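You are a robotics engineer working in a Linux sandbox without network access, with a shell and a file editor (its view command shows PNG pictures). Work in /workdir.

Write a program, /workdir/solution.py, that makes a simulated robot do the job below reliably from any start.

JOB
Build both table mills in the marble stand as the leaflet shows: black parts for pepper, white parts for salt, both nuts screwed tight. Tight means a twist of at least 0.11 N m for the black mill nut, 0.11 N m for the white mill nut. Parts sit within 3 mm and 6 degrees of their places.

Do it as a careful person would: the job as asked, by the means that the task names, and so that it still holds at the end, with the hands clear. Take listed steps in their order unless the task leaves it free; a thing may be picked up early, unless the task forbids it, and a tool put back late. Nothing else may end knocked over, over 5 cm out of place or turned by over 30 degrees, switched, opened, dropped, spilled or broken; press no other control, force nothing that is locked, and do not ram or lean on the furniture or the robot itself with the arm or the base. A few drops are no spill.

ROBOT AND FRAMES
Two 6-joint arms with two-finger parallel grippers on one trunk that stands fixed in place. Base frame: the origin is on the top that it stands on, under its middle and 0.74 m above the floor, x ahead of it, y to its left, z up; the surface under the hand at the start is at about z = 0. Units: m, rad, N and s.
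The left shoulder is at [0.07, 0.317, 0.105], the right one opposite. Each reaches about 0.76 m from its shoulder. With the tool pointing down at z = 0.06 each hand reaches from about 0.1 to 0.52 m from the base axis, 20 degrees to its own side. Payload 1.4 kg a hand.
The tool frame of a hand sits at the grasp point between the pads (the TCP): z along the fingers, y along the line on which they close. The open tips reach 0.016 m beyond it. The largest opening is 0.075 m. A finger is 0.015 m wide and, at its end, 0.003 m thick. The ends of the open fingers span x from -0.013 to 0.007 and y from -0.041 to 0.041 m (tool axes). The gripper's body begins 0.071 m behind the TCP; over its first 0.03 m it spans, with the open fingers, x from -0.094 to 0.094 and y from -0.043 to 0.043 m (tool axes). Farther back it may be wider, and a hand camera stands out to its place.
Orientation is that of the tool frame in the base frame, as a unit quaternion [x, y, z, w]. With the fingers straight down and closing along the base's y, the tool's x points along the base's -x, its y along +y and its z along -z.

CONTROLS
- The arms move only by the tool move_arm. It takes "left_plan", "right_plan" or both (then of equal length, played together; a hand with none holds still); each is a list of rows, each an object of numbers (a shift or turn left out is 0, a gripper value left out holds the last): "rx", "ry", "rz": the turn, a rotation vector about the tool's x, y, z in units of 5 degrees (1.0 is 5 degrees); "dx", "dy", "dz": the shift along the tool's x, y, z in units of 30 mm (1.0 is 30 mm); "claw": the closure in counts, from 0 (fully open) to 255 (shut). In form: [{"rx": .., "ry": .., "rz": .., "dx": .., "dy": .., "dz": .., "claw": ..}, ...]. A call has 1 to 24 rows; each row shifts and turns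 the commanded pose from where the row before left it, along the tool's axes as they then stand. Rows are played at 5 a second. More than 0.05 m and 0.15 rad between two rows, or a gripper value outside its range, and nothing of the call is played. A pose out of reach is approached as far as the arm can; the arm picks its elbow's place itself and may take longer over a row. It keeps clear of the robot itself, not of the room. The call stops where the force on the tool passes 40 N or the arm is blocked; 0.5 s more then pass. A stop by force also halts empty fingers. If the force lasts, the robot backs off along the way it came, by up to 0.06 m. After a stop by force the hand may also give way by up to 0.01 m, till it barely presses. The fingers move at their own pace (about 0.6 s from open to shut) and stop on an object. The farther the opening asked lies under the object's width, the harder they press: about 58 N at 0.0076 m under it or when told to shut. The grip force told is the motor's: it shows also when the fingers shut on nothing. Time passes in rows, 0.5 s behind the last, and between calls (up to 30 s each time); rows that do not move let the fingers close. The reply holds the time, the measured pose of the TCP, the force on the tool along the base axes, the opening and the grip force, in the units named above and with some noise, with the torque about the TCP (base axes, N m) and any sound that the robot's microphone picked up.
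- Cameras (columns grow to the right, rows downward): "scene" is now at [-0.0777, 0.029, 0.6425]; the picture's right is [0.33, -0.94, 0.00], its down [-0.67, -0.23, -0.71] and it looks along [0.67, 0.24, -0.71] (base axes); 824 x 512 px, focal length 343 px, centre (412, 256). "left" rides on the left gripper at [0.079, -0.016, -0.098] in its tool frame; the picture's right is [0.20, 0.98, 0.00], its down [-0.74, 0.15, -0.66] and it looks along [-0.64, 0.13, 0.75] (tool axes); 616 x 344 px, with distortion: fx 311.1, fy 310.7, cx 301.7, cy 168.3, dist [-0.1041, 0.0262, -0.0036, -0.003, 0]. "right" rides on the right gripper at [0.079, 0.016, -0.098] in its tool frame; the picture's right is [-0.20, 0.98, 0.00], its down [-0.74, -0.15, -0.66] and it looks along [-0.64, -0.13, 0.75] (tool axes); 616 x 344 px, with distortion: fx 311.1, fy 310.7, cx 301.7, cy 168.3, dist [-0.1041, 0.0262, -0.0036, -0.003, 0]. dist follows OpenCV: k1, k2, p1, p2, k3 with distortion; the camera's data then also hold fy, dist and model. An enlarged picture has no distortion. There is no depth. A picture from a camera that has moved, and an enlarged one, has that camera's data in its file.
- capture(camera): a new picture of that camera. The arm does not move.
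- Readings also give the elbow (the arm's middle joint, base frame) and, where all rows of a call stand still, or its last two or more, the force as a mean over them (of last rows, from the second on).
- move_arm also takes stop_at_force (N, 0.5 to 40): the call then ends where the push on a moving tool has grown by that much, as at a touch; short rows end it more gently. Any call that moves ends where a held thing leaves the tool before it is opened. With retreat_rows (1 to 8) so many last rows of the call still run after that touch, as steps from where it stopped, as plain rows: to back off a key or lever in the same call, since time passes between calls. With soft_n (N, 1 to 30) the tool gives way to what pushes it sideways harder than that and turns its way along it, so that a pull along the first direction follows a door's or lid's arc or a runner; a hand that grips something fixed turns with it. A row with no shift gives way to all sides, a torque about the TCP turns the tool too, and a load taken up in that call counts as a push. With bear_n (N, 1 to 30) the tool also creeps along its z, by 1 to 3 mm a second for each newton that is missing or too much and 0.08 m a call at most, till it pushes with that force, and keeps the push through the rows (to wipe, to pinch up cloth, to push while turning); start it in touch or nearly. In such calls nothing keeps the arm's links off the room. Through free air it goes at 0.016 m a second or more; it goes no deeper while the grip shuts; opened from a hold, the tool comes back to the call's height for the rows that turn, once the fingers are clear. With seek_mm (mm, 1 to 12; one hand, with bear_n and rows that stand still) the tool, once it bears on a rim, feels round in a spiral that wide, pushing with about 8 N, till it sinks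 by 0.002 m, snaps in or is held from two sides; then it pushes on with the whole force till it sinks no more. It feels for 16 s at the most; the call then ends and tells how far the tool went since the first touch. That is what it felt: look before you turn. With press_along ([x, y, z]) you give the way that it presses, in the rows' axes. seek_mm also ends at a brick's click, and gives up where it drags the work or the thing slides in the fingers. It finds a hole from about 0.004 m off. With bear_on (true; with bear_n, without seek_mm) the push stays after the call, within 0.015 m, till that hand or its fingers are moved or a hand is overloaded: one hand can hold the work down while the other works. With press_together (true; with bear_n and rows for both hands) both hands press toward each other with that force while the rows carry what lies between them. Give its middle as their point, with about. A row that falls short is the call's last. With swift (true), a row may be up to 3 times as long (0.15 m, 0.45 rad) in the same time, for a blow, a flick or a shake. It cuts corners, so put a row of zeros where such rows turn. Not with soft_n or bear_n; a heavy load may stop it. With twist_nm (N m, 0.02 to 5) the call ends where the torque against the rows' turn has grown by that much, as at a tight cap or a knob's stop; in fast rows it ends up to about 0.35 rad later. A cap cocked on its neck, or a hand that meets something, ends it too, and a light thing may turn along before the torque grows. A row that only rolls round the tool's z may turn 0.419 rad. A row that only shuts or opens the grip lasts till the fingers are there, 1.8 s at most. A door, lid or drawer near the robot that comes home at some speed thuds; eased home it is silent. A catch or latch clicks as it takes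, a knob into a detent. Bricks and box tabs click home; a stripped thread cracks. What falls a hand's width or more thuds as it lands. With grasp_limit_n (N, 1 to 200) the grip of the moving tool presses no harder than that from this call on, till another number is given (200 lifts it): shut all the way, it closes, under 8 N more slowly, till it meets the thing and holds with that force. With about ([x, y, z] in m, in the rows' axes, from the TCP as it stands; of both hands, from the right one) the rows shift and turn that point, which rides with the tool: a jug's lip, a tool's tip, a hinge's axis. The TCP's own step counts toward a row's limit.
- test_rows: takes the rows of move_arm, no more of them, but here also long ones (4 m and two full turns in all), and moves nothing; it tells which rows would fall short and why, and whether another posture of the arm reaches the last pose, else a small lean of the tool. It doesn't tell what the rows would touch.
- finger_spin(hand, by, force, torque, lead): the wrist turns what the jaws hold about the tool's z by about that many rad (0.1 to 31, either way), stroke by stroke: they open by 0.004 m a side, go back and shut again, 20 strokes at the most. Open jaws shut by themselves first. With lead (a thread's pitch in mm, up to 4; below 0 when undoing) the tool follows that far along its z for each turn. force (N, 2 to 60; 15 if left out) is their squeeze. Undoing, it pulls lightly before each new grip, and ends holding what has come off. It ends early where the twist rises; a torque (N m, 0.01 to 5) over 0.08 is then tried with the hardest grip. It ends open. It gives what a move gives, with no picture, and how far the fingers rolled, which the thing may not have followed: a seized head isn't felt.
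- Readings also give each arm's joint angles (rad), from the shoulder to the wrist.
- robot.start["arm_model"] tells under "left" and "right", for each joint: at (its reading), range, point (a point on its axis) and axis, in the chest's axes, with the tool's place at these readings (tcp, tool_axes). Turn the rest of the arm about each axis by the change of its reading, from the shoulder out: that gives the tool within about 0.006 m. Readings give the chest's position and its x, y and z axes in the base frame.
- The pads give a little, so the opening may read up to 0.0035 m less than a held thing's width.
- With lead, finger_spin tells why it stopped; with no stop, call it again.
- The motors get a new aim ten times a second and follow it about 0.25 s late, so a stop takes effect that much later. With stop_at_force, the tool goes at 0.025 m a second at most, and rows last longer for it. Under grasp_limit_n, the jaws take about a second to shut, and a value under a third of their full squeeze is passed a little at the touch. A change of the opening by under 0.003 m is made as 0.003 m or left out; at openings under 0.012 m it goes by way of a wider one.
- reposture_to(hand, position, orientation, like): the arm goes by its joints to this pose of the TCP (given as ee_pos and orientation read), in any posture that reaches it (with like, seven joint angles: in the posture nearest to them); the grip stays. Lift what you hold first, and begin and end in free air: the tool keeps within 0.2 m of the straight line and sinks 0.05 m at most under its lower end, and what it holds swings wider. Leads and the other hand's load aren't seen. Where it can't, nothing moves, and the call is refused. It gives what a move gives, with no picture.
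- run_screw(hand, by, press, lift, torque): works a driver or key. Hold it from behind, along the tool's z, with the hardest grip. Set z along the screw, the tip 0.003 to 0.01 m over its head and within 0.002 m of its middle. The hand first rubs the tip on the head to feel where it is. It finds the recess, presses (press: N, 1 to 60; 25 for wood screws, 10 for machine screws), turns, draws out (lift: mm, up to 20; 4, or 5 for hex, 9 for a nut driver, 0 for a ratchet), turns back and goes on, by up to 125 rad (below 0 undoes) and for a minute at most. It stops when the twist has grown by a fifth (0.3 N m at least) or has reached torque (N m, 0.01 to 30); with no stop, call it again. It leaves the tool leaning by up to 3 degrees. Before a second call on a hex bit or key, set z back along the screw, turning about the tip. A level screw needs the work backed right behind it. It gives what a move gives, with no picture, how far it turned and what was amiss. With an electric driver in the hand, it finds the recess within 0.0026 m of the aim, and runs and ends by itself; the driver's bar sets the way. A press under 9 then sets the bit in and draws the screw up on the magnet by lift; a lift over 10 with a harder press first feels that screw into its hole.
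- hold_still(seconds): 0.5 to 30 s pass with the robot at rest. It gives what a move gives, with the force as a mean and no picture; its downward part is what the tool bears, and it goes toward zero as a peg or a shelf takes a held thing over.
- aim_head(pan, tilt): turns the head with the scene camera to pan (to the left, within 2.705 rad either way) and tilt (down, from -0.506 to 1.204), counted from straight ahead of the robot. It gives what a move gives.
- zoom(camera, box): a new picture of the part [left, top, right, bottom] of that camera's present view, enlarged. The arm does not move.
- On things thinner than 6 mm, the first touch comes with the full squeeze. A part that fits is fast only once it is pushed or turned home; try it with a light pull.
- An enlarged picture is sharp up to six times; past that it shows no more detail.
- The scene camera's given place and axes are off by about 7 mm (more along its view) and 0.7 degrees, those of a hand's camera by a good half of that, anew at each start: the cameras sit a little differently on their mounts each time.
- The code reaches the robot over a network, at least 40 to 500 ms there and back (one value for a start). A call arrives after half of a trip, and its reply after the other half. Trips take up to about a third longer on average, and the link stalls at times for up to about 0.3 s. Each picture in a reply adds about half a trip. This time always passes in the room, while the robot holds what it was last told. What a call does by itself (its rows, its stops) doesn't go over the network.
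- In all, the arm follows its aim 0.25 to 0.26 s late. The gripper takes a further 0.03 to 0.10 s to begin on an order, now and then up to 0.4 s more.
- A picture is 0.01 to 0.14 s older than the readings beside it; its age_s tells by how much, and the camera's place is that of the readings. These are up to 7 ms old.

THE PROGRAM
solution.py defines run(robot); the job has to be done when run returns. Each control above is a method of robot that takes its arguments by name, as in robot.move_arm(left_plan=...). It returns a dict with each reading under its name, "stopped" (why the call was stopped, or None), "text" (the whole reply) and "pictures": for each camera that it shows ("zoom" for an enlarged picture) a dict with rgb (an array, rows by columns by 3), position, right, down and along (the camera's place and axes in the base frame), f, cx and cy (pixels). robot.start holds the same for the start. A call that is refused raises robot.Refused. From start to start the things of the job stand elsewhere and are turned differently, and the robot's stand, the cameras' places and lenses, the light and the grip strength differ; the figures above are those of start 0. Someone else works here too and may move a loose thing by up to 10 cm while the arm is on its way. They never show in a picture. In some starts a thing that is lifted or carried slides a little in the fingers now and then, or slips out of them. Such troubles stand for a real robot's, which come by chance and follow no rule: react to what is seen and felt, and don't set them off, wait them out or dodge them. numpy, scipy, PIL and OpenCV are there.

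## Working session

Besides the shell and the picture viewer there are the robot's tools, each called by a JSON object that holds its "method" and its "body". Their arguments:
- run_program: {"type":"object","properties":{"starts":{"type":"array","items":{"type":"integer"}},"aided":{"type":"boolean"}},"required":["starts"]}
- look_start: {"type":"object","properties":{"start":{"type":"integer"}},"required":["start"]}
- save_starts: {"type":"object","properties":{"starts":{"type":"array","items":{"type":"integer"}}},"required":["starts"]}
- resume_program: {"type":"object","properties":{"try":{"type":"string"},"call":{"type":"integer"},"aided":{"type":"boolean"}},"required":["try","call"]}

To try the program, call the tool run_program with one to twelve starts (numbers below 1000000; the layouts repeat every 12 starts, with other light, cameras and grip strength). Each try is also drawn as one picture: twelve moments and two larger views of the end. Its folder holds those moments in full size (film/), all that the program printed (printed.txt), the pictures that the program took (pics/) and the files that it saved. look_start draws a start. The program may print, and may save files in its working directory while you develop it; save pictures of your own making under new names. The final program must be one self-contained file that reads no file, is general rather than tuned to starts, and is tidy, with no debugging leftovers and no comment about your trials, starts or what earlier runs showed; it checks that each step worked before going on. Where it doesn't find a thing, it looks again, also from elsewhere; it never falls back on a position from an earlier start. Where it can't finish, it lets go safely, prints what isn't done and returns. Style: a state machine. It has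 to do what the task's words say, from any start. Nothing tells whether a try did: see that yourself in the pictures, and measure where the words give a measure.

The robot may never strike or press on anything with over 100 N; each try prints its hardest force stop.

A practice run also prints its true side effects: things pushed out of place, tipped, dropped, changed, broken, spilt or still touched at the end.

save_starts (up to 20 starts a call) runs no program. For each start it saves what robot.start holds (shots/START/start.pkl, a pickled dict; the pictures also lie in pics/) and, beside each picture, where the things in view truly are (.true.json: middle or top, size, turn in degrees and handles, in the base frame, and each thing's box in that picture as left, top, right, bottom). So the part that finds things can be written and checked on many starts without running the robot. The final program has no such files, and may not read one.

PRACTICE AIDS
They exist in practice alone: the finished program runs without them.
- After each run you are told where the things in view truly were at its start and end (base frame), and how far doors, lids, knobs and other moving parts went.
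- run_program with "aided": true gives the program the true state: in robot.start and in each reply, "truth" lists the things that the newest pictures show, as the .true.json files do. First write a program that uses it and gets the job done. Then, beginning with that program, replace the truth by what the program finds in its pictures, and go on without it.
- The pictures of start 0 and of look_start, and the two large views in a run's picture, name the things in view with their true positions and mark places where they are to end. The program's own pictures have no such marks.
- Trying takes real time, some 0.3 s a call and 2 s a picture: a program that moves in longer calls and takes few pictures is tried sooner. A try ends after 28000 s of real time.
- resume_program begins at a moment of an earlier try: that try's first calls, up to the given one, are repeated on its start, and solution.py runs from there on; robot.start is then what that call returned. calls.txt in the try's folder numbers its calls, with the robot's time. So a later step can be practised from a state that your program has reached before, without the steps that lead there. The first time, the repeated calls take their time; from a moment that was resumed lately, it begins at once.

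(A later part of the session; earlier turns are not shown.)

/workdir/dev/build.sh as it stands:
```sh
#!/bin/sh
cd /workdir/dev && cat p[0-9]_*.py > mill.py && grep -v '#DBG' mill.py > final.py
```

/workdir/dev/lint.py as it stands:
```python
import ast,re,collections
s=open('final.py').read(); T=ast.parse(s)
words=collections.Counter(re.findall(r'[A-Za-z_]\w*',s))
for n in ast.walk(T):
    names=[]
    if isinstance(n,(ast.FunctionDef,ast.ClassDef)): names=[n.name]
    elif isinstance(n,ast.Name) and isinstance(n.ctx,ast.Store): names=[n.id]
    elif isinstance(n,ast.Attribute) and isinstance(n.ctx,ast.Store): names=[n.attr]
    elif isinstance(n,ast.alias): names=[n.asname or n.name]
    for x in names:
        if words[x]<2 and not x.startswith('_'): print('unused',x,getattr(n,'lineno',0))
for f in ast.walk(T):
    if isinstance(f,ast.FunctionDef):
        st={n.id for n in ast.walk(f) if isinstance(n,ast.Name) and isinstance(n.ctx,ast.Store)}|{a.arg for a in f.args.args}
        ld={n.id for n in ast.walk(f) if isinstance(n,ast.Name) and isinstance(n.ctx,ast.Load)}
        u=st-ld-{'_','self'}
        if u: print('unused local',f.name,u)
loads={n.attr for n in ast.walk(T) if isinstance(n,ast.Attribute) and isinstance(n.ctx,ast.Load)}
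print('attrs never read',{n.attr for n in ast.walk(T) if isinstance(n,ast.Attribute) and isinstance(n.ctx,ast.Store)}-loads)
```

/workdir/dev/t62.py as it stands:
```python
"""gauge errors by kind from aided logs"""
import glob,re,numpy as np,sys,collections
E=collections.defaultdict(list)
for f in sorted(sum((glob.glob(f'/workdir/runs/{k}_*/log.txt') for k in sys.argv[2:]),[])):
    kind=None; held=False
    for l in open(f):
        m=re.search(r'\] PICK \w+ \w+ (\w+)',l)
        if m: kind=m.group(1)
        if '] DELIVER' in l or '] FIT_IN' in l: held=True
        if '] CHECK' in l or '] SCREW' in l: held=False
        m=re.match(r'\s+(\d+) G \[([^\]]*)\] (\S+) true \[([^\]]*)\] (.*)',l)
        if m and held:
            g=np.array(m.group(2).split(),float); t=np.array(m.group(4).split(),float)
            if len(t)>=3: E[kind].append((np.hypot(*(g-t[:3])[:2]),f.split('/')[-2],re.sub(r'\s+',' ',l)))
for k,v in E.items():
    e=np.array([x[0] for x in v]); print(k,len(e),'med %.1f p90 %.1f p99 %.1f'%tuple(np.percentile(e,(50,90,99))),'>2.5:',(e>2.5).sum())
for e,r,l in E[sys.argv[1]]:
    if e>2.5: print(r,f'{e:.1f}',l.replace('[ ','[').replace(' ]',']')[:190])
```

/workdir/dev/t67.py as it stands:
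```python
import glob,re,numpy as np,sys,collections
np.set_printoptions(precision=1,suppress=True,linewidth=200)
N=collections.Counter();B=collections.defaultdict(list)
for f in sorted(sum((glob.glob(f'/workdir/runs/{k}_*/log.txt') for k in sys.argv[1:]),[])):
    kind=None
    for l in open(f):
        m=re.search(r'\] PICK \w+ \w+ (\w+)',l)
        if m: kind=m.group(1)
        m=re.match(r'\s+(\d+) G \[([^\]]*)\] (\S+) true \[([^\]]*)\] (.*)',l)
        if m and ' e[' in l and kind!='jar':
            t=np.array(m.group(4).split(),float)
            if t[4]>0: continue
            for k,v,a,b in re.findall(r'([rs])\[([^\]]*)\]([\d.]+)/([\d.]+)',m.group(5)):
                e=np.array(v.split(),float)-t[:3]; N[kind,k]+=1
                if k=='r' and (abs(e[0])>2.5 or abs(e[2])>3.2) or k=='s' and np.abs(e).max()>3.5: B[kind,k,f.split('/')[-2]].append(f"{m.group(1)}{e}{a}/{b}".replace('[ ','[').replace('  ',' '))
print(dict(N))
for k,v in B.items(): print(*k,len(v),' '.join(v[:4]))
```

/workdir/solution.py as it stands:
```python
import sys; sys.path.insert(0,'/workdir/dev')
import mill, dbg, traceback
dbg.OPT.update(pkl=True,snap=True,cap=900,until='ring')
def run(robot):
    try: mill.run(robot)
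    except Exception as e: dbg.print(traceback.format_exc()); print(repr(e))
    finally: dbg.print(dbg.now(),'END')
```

{"method": "run_program", "body": {"starts": [114,115,112,42,39,66,54,61], "aided": true}}

```text
start 114: the program ran to its end; ended at 257 s after 238 calls; force stops 0; side effects: none; picture: runs/048_start114/film.png
truly, at the start (base frame, m): marble mill stand middle [0.395, 0.281, 0.013], turned 92.0 degrees; peppercorn jar middle [0.456, -0.12, 0.074], turned 90.0 degrees; mill spring middle [0.238, 0.095, 0.017], turned -112.0 degrees; black grinding ring middle [0.436, -0.045, 0.012], turned 68.0 degrees; black grinding cone middle [0.125, 0.014, 0.01], turned -112.0 degrees; steel mill crown middle [0.493, -0.294, 0.025], turned 43.0 degrees; rock salt jar middle [0.276, -0.214, 0.074], turned 151.0 degrees; mill spring middle [0.483, 0.184, 0.008], turned 120.0 degrees; white grinding ring middle [0.524, 0.258, 0.012], turned 119.0 degrees; white grinding cone middle [0.105, 0.143, 0.01], turned 12.0 degrees; steel mill crown middle [0.326, 0.047, 0.025], turned 95.0 degrees; black mill nut middle [0.138, 0.237, 0.009], turned -56.0 degrees; white mill nut middle [0.263, -0.009, 0.009], turned -8.0 degrees; funnel bridge middle [0.4, -0.415, 0.018], turned 0.0 degrees; bar rest middle [0.4, -0.455, 0.007], turned 0.0 degrees; mill parts board middle [0.256, 0.184, 0.01], turned -91.0 degrees
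truly, at the end (base frame, m): marble mill stand middle [0.395, 0.281, 0.013], turned 92.0 degrees; peppercorn jar middle [0.391, 0.227, 0.086], turned 123.0 degrees; mill spring middle [0.391, 0.227, 0.116], turned -154.0 degrees; black grinding ring middle [0.436, -0.045, 0.012], turned 68.0 degrees; black grinding cone middle [0.125, 0.014, 0.01], turned -112.0 degrees; steel mill crown middle [0.493, -0.294, 0.025], turned 43.0 degrees; rock salt jar middle [0.385, 0.336, 0.086], turned -137.0 degrees; mill spring middle [0.385, 0.335, 0.116], turned 119.0 degrees; white grinding ring middle [0.524, 0.258, 0.012], turned 119.0 degrees; white grinding cone middle [0.105, 0.143, 0.01], turned 12.0 degrees; steel mill crown middle [0.326, 0.047, 0.025], turned 95.0 degrees; black mill nut middle [0.138, 0.237, 0.009], turned -56.0 degrees; white mill nut middle [0.263, -0.009, 0.009], turned -8.0 degrees
RuntimeError('until')

start 115: the program ran to its end; ended at 363 s after 335 calls; force stops 0; side effects: none; picture: runs/048_start115/film.png
truly, at the start (base frame, m): marble mill stand middle [0.298, 0.165, 0.013], turned -86.0 degrees; peppercorn jar middle [0.372, -0.311, 0.074], turned -87.0 degrees; mill spring middle [0.153, -0.142, 0.008], turned -138.0 degrees; black grinding ring middle [0.182, -0.01, 0.012], turned 141.0 degrees; black grinding cone middle [0.245, 0.37, 0.01], turned 9.0 degrees; steel mill crown middle [0.516, -0.348, 0.025], turned -107.0 degrees; rock salt jar middle [0.32, -0.203, 0.074], turned -126.0 degrees; mill spring middle [0.434, 0.099, 0.008], turned -103.0 degrees; white grinding ring middle [0.444, 0.256, 0.012], turned 126.0 degrees; white grinding cone middle [0.296, -0.297, 0.01], turned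 10.0 degrees; steel mill crown middle [0.406, 0.032, 0.025], turned -177.0 degrees; black mill nut middle [0.402, 0.192, 0.009], turned 132.0 degrees; white mill nut middle [0.531, 0.309, 0.009], turned 131.0 degrees; funnel bridge middle [0.35, -0.415, 0.018], turned 0.0 degrees; bar rest middle [0.35, -0.455, 0.007], turned 0.0 degrees; red crossbar middle [0.35, -0.5, 0.021], turned 0.0 degrees
truly, at the end (base frame, m): marble mill stand middle [0.298, 0.165, 0.013], turned -86.0 degrees; peppercorn jar middle [0.303, 0.219, 0.086], turned -9.0 degrees; mill spring middle [0.302, 0.219, 0.116], turned -92.0 degrees; black grinding ring middle [0.182, -0.01, 0.012], turned 141.0 degrees; black grinding cone middle [0.245, 0.37, 0.01], turned 9.0 degrees; steel mill crown middle [0.516, -0.348, 0.025], turned -107.0 degrees; rock salt jar middle [0.309, 0.111, 0.086], turned -102.0 degrees; mill spring middle [0.31, 0.112, 0.116], turned -53.0 degrees; white grinding ring middle [0.444, 0.256, 0.012], turned 126.0 degrees; white grinding cone middle [0.296, -0.297, 0.01], turned 10.0 degrees; steel mill crown middle [0.406, 0.032, 0.025], turned -177.0 degrees; black mill nut middle [0.402, 0.192, 0.009], turned 132.0 degrees; white mill nut middle [0.531, 0.309, 0.009], turned 131.0 degrees
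RuntimeError('until')

start 112: the program ran to its end; ended at 271 s after 305 calls; force stops 0; side effects: none; picture: runs/048_start112/film.png
truly, at the start (base frame, m): marble mill stand middle [0.338, 0.267, 0.013], turned -91.0 degrees; peppercorn jar middle [0.152, 0.009, 0.074], turned -17.0 degrees; mill spring middle [0.327, 0.04, 0.008], turned 61.0 degrees; black grinding ring middle [0.466, 0.256, 0.012], turned 56.0 degrees; black grinding cone middle [0.435, 0.351, 0.01], turned -29.0 degrees; steel mill crown middle [0.226, -0.203, 0.025], turned -3.0 degrees; rock salt jar middle [0.461, -0.208, 0.074], turned -94.0 degrees; mill spring middle [0.411, 0.414, 0.008], turned -139.0 degrees; white grinding ring middle [0.157, 0.236, 0.012], turned 41.0 degrees; steel mill crown middle [0.402, 0.102, 0.025], turned 177.0 degrees; black mill nut middle [0.31, 0.421, 0.009], turned -99.0 degrees; white mill nut middle [0.492, 0.396, 0.009], turned -48.0 degrees; funnel bridge middle [0.4, -0.315, 0.018], turned 0.0 degrees; bar rest middle [0.4, -0.355, 0.007], turned 0.0 degrees; red crossbar middle [0.4, -0.4, 0.021], turned 0.0 degrees; mill parts board middle [0.245, 0.235, 0.01], turned -90.0 degrees
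truly, at the end (base frame, m): marble mill stand middle [0.338, 0.267, 0.013], turned -91.0 degrees; peppercorn jar middle [0.348, 0.321, 0.086], turned 60.0 degrees; mill spring middle [0.349, 0.321, 0.116], turned 117.0 degrees; black grinding ring middle [0.466, 0.256, 0.012], turned 56.0 degrees; black grinding cone middle [0.435, 0.351, 0.01], turned -29.0 degrees; steel mill crown middle [0.226, -0.203, 0.025], turned -3.0 degrees; rock salt jar middle [0.344, 0.213, 0.086], turned 0.0 degrees; mill spring middle [0.344, 0.212, 0.116], turned 117.0 degrees; white grinding ring middle [0.157, 0.236, 0.012], turned 41.0 degrees; white grinding cone middle [0.196, 0.431, 0.01], turned -80.0 degrees; steel mill crown middle [0.402, 0.102, 0.025], turned 177.0 degrees; black mill nut middle [0.31, 0.421, 0.009], turned -99.0 degrees; white mill nut middle [0.492, 0.396, 0.009], turned -48.0 degrees
RuntimeError('until')

start 42: the program ran to its end; ended at 283 s after 248 calls; force stops 0; side effects: none; picture: runs/048_start42/film.png
truly, at the start (base frame, m): marble mill stand middle [0.395, 0.281, 0.013], turned 92.0 degrees; peppercorn jar middle [0.456, -0.12, 0.074], turned 90.0 degrees; mill spring middle [0.238, 0.095, 0.017], turned -112.0 degrees; black grinding ring middle [0.436, -0.045, 0.012], turned 68.0 degrees; black grinding cone middle [0.125, 0.014, 0.01], turned -112.0 degrees; steel mill crown middle [0.493, -0.294, 0.025], turned 43.0 degrees; rock salt jar middle [0.276, -0.214, 0.074], turned 151.0 degrees; mill spring middle [0.483, 0.184, 0.008], turned 120.0 degrees; white grinding ring middle [0.524, 0.258, 0.012], turned 119.0 degrees; white grinding cone middle [0.105, 0.143, 0.01], turned 12.0 degrees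; steel mill crown middle [0.326, 0.047, 0.025], turned 95.0 degrees; black mill nut middle [0.138, 0.237, 0.009], turned -56.0 degrees; white mill nut middle [0.263, -0.009, 0.009], turned -8.0 degrees; mill parts board middle [0.256, 0.184, 0.01], turned -91.0 degrees; funnel bridge middle [0.4, -0.415, 0.018], turned 0.0 degrees; bar rest middle [0.4, -0.455, 0.007], turned 0.0 degrees
truly, at the end (base frame, m): marble mill stand middle [0.395, 0.281, 0.013], turned 92.0 degrees; peppercorn jar middle [0.388, 0.225, 0.086], turned 125.0 degrees; mill spring middle [0.386, 0.337, 0.116], turned -104.0 degrees; black grinding ring middle [0.436, -0.045, 0.012], turned 68.0 degrees; black grinding cone middle [0.125, 0.014, 0.01], turned -112.0 degrees; steel mill crown middle [0.493, -0.294, 0.025], turned 43.0 degrees; rock salt jar middle [0.387, 0.337, 0.086], turned -140.0 degrees; mill spring middle [0.389, 0.226, 0.116], turned 100.0 degrees; white grinding ring middle [0.524, 0.258, 0.012], turned 119.0 degrees; white grinding cone middle [0.105, 0.143, 0.01], turned 12.0 degrees; steel mill crown middle [0.326, 0.047, 0.025], turned 95.0 degrees; black mill nut middle [0.138, 0.237, 0.009], turned -56.0 degrees; white mill nut middle [0.263, -0.009, 0.009], turned -8.0 degrees
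RuntimeError('until')

start 39: the program ran to its end; ended at 285 s after 258 calls; force stops 0; side effects: none; picture: runs/048_start39/film.png
truly, at the start (base frame, m): marble mill stand middle [0.368, 0.299, 0.013], turned -89.0 degrees; peppercorn jar middle [0.404, 0.023, 0.074], turned 116.0 degrees; mill spring middle [0.451, 0.374, 0.008], turned -151.0 degrees; black grinding ring middle [0.417, 0.106, 0.012], turned -120.0 degrees; black grinding cone middle [0.407, 0.441, 0.01], turned -131.0 degrees; steel mill crown middle [0.558, -0.094, 0.025], turned -149.0 degrees; rock salt jar middle [0.208, 0.096, 0.074], turned -10.0 degrees; mill spring middle [0.292, 0.373, 0.008], turned 109.0 degrees; white grinding ring middle [0.142, 0.427, 0.012], turned -114.0 degrees; steel mill crown middle [0.315, 0.092, 0.025], turned 99.0 degrees; white mill nut middle [0.397, -0.076, 0.009], turned 50.0 degrees; red crossbar middle [0.4, -0.3, 0.021], turned 0.0 degrees; bar rest middle [0.4, -0.255, 0.007], turned 0.0 degrees; funnel bridge middle [0.4, -0.215, 0.018], turned 0.0 degrees; black thumb nut middle [0.465, -0.43, 0.009], turned -180.0 degrees; red press base middle [0.35, -0.465, 0.097], turned -90.0 degrees
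truly, at the end (base frame, m): marble mill stand middle [0.368, 0.299, 0.013], turned -89.0 degrees; peppercorn jar middle [0.375, 0.355, 0.086], turned 151.0 degrees; mill spring middle [0.378, 0.244, 0.116], turned -92.0 degrees; black grinding ring middle [0.417, 0.106, 0.012], turned -120.0 degrees; black grinding cone middle [0.407, 0.441, 0.01], turned -131.0 degrees; steel mill crown middle [0.558, -0.094, 0.025], turned -149.0 degrees; rock salt jar middle [0.377, 0.244, 0.086], turned 25.0 degrees; mill spring middle [0.376, 0.355, 0.116], turned 124.0 degrees; white grinding ring middle [0.142, 0.427, 0.012], turned -114.0 degrees; white grinding cone middle [0.224, 0.411, 0.019], turned 164.0 degrees; steel mill crown middle [0.315, 0.092, 0.025], turned 99.0 degrees; black mill nut middle [0.345, 0.577, 0.009], turned -175.0 degrees; white mill nut middle [0.397, -0.076, 0.009], turned 50.0 degrees
RuntimeError('until')

start 66: the program ran to its end; ended at 278 s after 250 calls; force stops 0; side effects: none; picture: runs/048_start66/film.png
truly, at the start (base frame, m): marble mill stand middle [0.395, 0.281, 0.013], turned 92.0 degrees; peppercorn jar middle [0.456, -0.12, 0.074], turned 90.0 degrees; mill spring middle [0.238, 0.095, 0.017], turned -112.0 degrees; black grinding ring middle [0.436, -0.045, 0.012], turned 68.0 degrees; black grinding cone middle [0.125, 0.014, 0.01], turned -112.0 degrees; steel mill crown middle [0.493, -0.294, 0.025], turned 43.0 degrees; rock salt jar middle [0.276, -0.214, 0.074], turned 151.0 degrees; mill spring middle [0.483, 0.184, 0.008], turned 120.0 degrees; white grinding ring middle [0.524, 0.258, 0.012], turned 119.0 degrees; white grinding cone middle [0.105, 0.143, 0.01], turned 12.0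 degrees; steel mill crown middle [0.326, 0.047, 0.025], turned 95.0 degrees; black mill nut middle [0.138, 0.237, 0.009], turned -56.0 degrees; white mill nut middle [0.263, -0.009, 0.009], turned -8.0 degrees; funnel bridge middle [0.4, -0.415, 0.018], turned 0.0 degrees; bar rest middle [0.4, -0.455, 0.007], turned 0.0 degrees; mill parts board middle [0.256, 0.184, 0.01], turned -91.0 degrees
truly, at the end (base frame, m): marble mill stand middle [0.395, 0.281, 0.013], turned 92.0 degrees; peppercorn jar middle [0.389, 0.226, 0.086], turned 122.0 degrees; mill spring middle [0.389, 0.226, 0.116], turned -123.0 degrees; black grinding ring middle [0.436, -0.045, 0.012], turned 68.0 degrees; black grinding cone middle [0.125, 0.014, 0.01], turned -112.0 degrees; steel mill crown middle [0.493, -0.294, 0.025], turned 43.0 degrees; rock salt jar middle [0.386, 0.336, 0.086], turned -138.0 degrees; mill spring middle [0.387, 0.336, 0.116], turned 114.0 degrees; white grinding ring middle [0.524, 0.258, 0.012], turned 119.0 degrees; white grinding cone middle [0.105, 0.143, 0.01], turned 12.0 degrees; steel mill crown middle [0.326, 0.047, 0.025], turned 95.0 degrees; black mill nut middle [0.138, 0.237, 0.009], turned -56.0 degrees; white mill nut middle [0.263, -0.009, 0.009], turned -8.0 degrees
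RuntimeError('until')

start 54: the program ran to its end; ended at 263 s after 257 calls; force stops 0; side effects: none; picture: runs/048_start54/film.png
truly, at the start (base frame, m): marble mill stand middle [0.395, 0.281, 0.013], turned 92.0 degrees; peppercorn jar middle [0.456, -0.12, 0.074], turned 90.0 degrees; mill spring middle [0.238, 0.095, 0.017], turned -112.0 degrees; black grinding ring middle [0.436, -0.045, 0.012], turned 68.0 degrees; black grinding cone middle [0.125, 0.014, 0.01], turned -112.0 degrees; steel mill crown middle [0.493, -0.294, 0.025], turned 43.0 degrees; rock salt jar middle [0.276, -0.214, 0.074], turned 151.0 degrees; mill spring middle [0.483, 0.184, 0.008], turned 120.0 degrees; white grinding ring middle [0.524, 0.258, 0.012], turned 119.0 degrees; white grinding cone middle [0.105, 0.143, 0.01], turned 12.0 degrees; steel mill crown middle [0.326, 0.047, 0.025], turned 95.0 degrees; black mill nut middle [0.138, 0.237, 0.009], turned -56.0 degrees; white mill nut middle [0.263, -0.009, 0.009], turned -8.0 degrees; funnel bridge middle [0.4, -0.415, 0.018], turned 0.0 degrees; bar rest middle [0.4, -0.455, 0.007], turned 0.0 degrees; mill parts board middle [0.256, 0.184, 0.01], turned -91.0 degrees
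truly, at the end (base frame, m): marble mill stand middle [0.395, 0.281, 0.013], turned 92.0 degrees; peppercorn jar middle [0.39, 0.228, 0.086], turned 126.0 degrees; mill spring middle [0.389, 0.227, 0.116], turned -129.0 degrees; black grinding ring middle [0.436, -0.045, 0.012], turned 68.0 degrees; black grinding cone middle [0.125, 0.014, 0.01], turned -112.0 degrees; steel mill crown middle [0.493, -0.294, 0.025], turned 43.0 degrees; rock salt jar middle [0.386, 0.336, 0.086], turned -139.0 degrees; mill spring middle [0.386, 0.336, 0.116], turned 114.0 degrees; white grinding ring middle [0.524, 0.258, 0.012], turned 119.0 degrees; white grinding cone middle [0.105, 0.143, 0.01], turned 12.0 degrees; steel mill crown middle [0.326, 0.047, 0.025], turned 95.0 degrees; black mill nut middle [0.138, 0.237, 0.009], turned -56.0 degrees; white mill nut middle [0.263, -0.009, 0.009], turned -8.0 degrees
RuntimeError('until')

start 61: the program ran to its end; ended at 371 s after 258 calls; force stops 0; side effects: none; picture: runs/048_start61/film.png
truly, at the start (base frame, m): marble mill stand middle [0.312, 0.384, 0.013], turned -88.0 degrees; peppercorn jar middle [0.242, 0.067, 0.074], turned -109.0 degrees; mill spring middle [0.375, 0.201, 0.008], turned 155.0 degrees; black grinding ring middle [0.216, 0.576, 0.012], turned -27.0 degrees; black grinding cone middle [0.235, 0.187, 0.01], turned -142.0 degrees; steel mill crown middle [0.332, 0.037, 0.025], turned -16.0 degrees; rock salt jar middle [0.148, 0.178, 0.074], turned 73.0 degrees; mill spring middle [0.14, 0.485, 0.008], turned 35.0 degrees; white grinding ring middle [0.413, 0.468, 0.012], turned 43.0 degrees; white grinding cone middle [0.294, 0.238, 0.01], turned 167.0 degrees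; steel mill crown middle [0.333, 0.143, 0.025], turned 11.0 degrees; black mill nut middle [0.325, 0.584, 0.009], turned -145.0 degrees; white mill nut middle [0.447, 0.168, 0.009], turned 34.0 degrees; red crossbar middle [0.35, -0.25, 0.021], turned 0.0 degrees; black thumb nut middle [0.415, -0.38, 0.009], turned -180.0 degrees; bar rest middle [0.35, -0.205, 0.007], turned 0.0 degrees
truly, at the end (base frame, m): marble mill stand middle [0.312, 0.384, 0.013], turned -88.0 degrees; peppercorn jar middle [0.318, 0.44, 0.086], turned -73.0 degrees; mill spring middle [0.324, 0.329, 0.116], turned 93.0 degrees; black grinding ring middle [0.216, 0.576, 0.012], turned -27.0 degrees; black grinding cone middle [0.235, 0.187, 0.01], turned -142.0 degrees; steel mill crown middle [0.332, 0.037, 0.025], turned -16.0 degrees; rock salt jar middle [0.324, 0.329, 0.086], turned 107.0 degrees; mill spring middle [0.318, 0.44, 0.116], turned 46.0 degrees; white grinding ring middle [0.413, 0.468, 0.012], turned 43.0 degrees; white grinding cone middle [0.294, 0.238, 0.01], turned 167.0 degrees; steel mill crown middle [0.333, 0.143, 0.025], turned 11.0 degrees; black mill nut middle [0.325, 0.584, 0.009], turned -145.0 degrees; white mill nut middle [0.447, 0.168, 0.009], turned 34.0 degrees
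RuntimeError('until')
```

```bash
cd /workdir/dev; python t62.py spring 048 | cut -c1-220; python t67.py 048; for r in ../runs/048_*; do echo $(basename $r) $(grep -c "peck" $r/log.txt) $(grep "peck" $r/log.txt | grep -vc " ok ") $(grep -E "^[a-z_]+: |sit right|nopart|no mill" $r/log.txt | cut -c1-100| tr '\n' '|'); done
```

```text
jar 100 med 1.0 p90 1.8 p99 2.7 >2.5: 3
spring 109 med 0.7 p90 1.4 p99 1.7 >2.5: 0
{('spring', 'r'): 90}
048_start112 6 0
048_start114 6 0
048_start115 6 0 214 G [-1. 1.5 9. ] 0.2 true [ 0.2 1.3 10. 1. ] r[-0.7 2.4 8.1]0.62/0.77 s nopart e[-|
048_start39 6 0
048_start42 6 0
048_start54 7 1 109 G [-3.7 -1.8 35.6] 0.6 true [-1.9 0.2 35. 1. ] r[-3.6 -1.1 34.5]0.78/0.60 s nopart e[-| 112 G [-3.7 -1.8 35.4] 0.8 true [-1.9 0.2 35. 1. ] r[-3.4 -1.1 34.8]0.78/0.63 s nopart e[-| 120 G [-3.5 -1.6 36.1] 0.8 true [-1.9 0.2 35. 1. ] r[-3.5 -1.5 36. ]0.82/0.75 s nopart e[-| 124 G [-0.5 0.4 26.5] 0.7 true [ 1.1 1.2 25. 1. ] r[-0.5 0.4 26.5]0.81/0.67 s nopart e[-| 128 G [ 0.1 -0.2 22.3] 0.8 true [ 2.1 1.2 21. 1. ] r[-0.2 -0.6 22.6]0.81/0.74 s nopart e[ | 132 G [ 0.6 -1.1 7.2] 0.8 true [2.1 0.2 6. 1. ] r[ 0.9 -0.7 6.8]0.76/0.78 s nopart e[ 0.7 | 180 G [ 1. -0.2 142.1] 0.8 true [ 0. 0. 142. 0. 0.] l[ 3.1 0.3 140.3]0.82/0.71 r| 188 G [ 1.4 1. 133.6] 1.7 true [ 0. 1. 134. 0. 0.] l[ 3.2 1.4 132.2]0.82/0.60 r|
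048_start61 8 2 253 G [-0.1 0.1 95.7] 0.8 true [ 0. 0. 96. 0. 0.] l[-0.3 0. 95.8]0.80/0.58 r[-0.1 0.1 |
048_start66 6 0
```

```bash
cd /workdir/dev; sh build.sh; python lint.py; awk 'length>120' final.py | head; wc -l final.py; cp final.py ../solution.py; df -h /workdir | tail -1
```

```text
unused local votes {'guess'}
unused local try_out {'kinds', 'lying'}
attrs never read set()
2928 final.py
/dev/vda        252G   50G   32G  62% /
```

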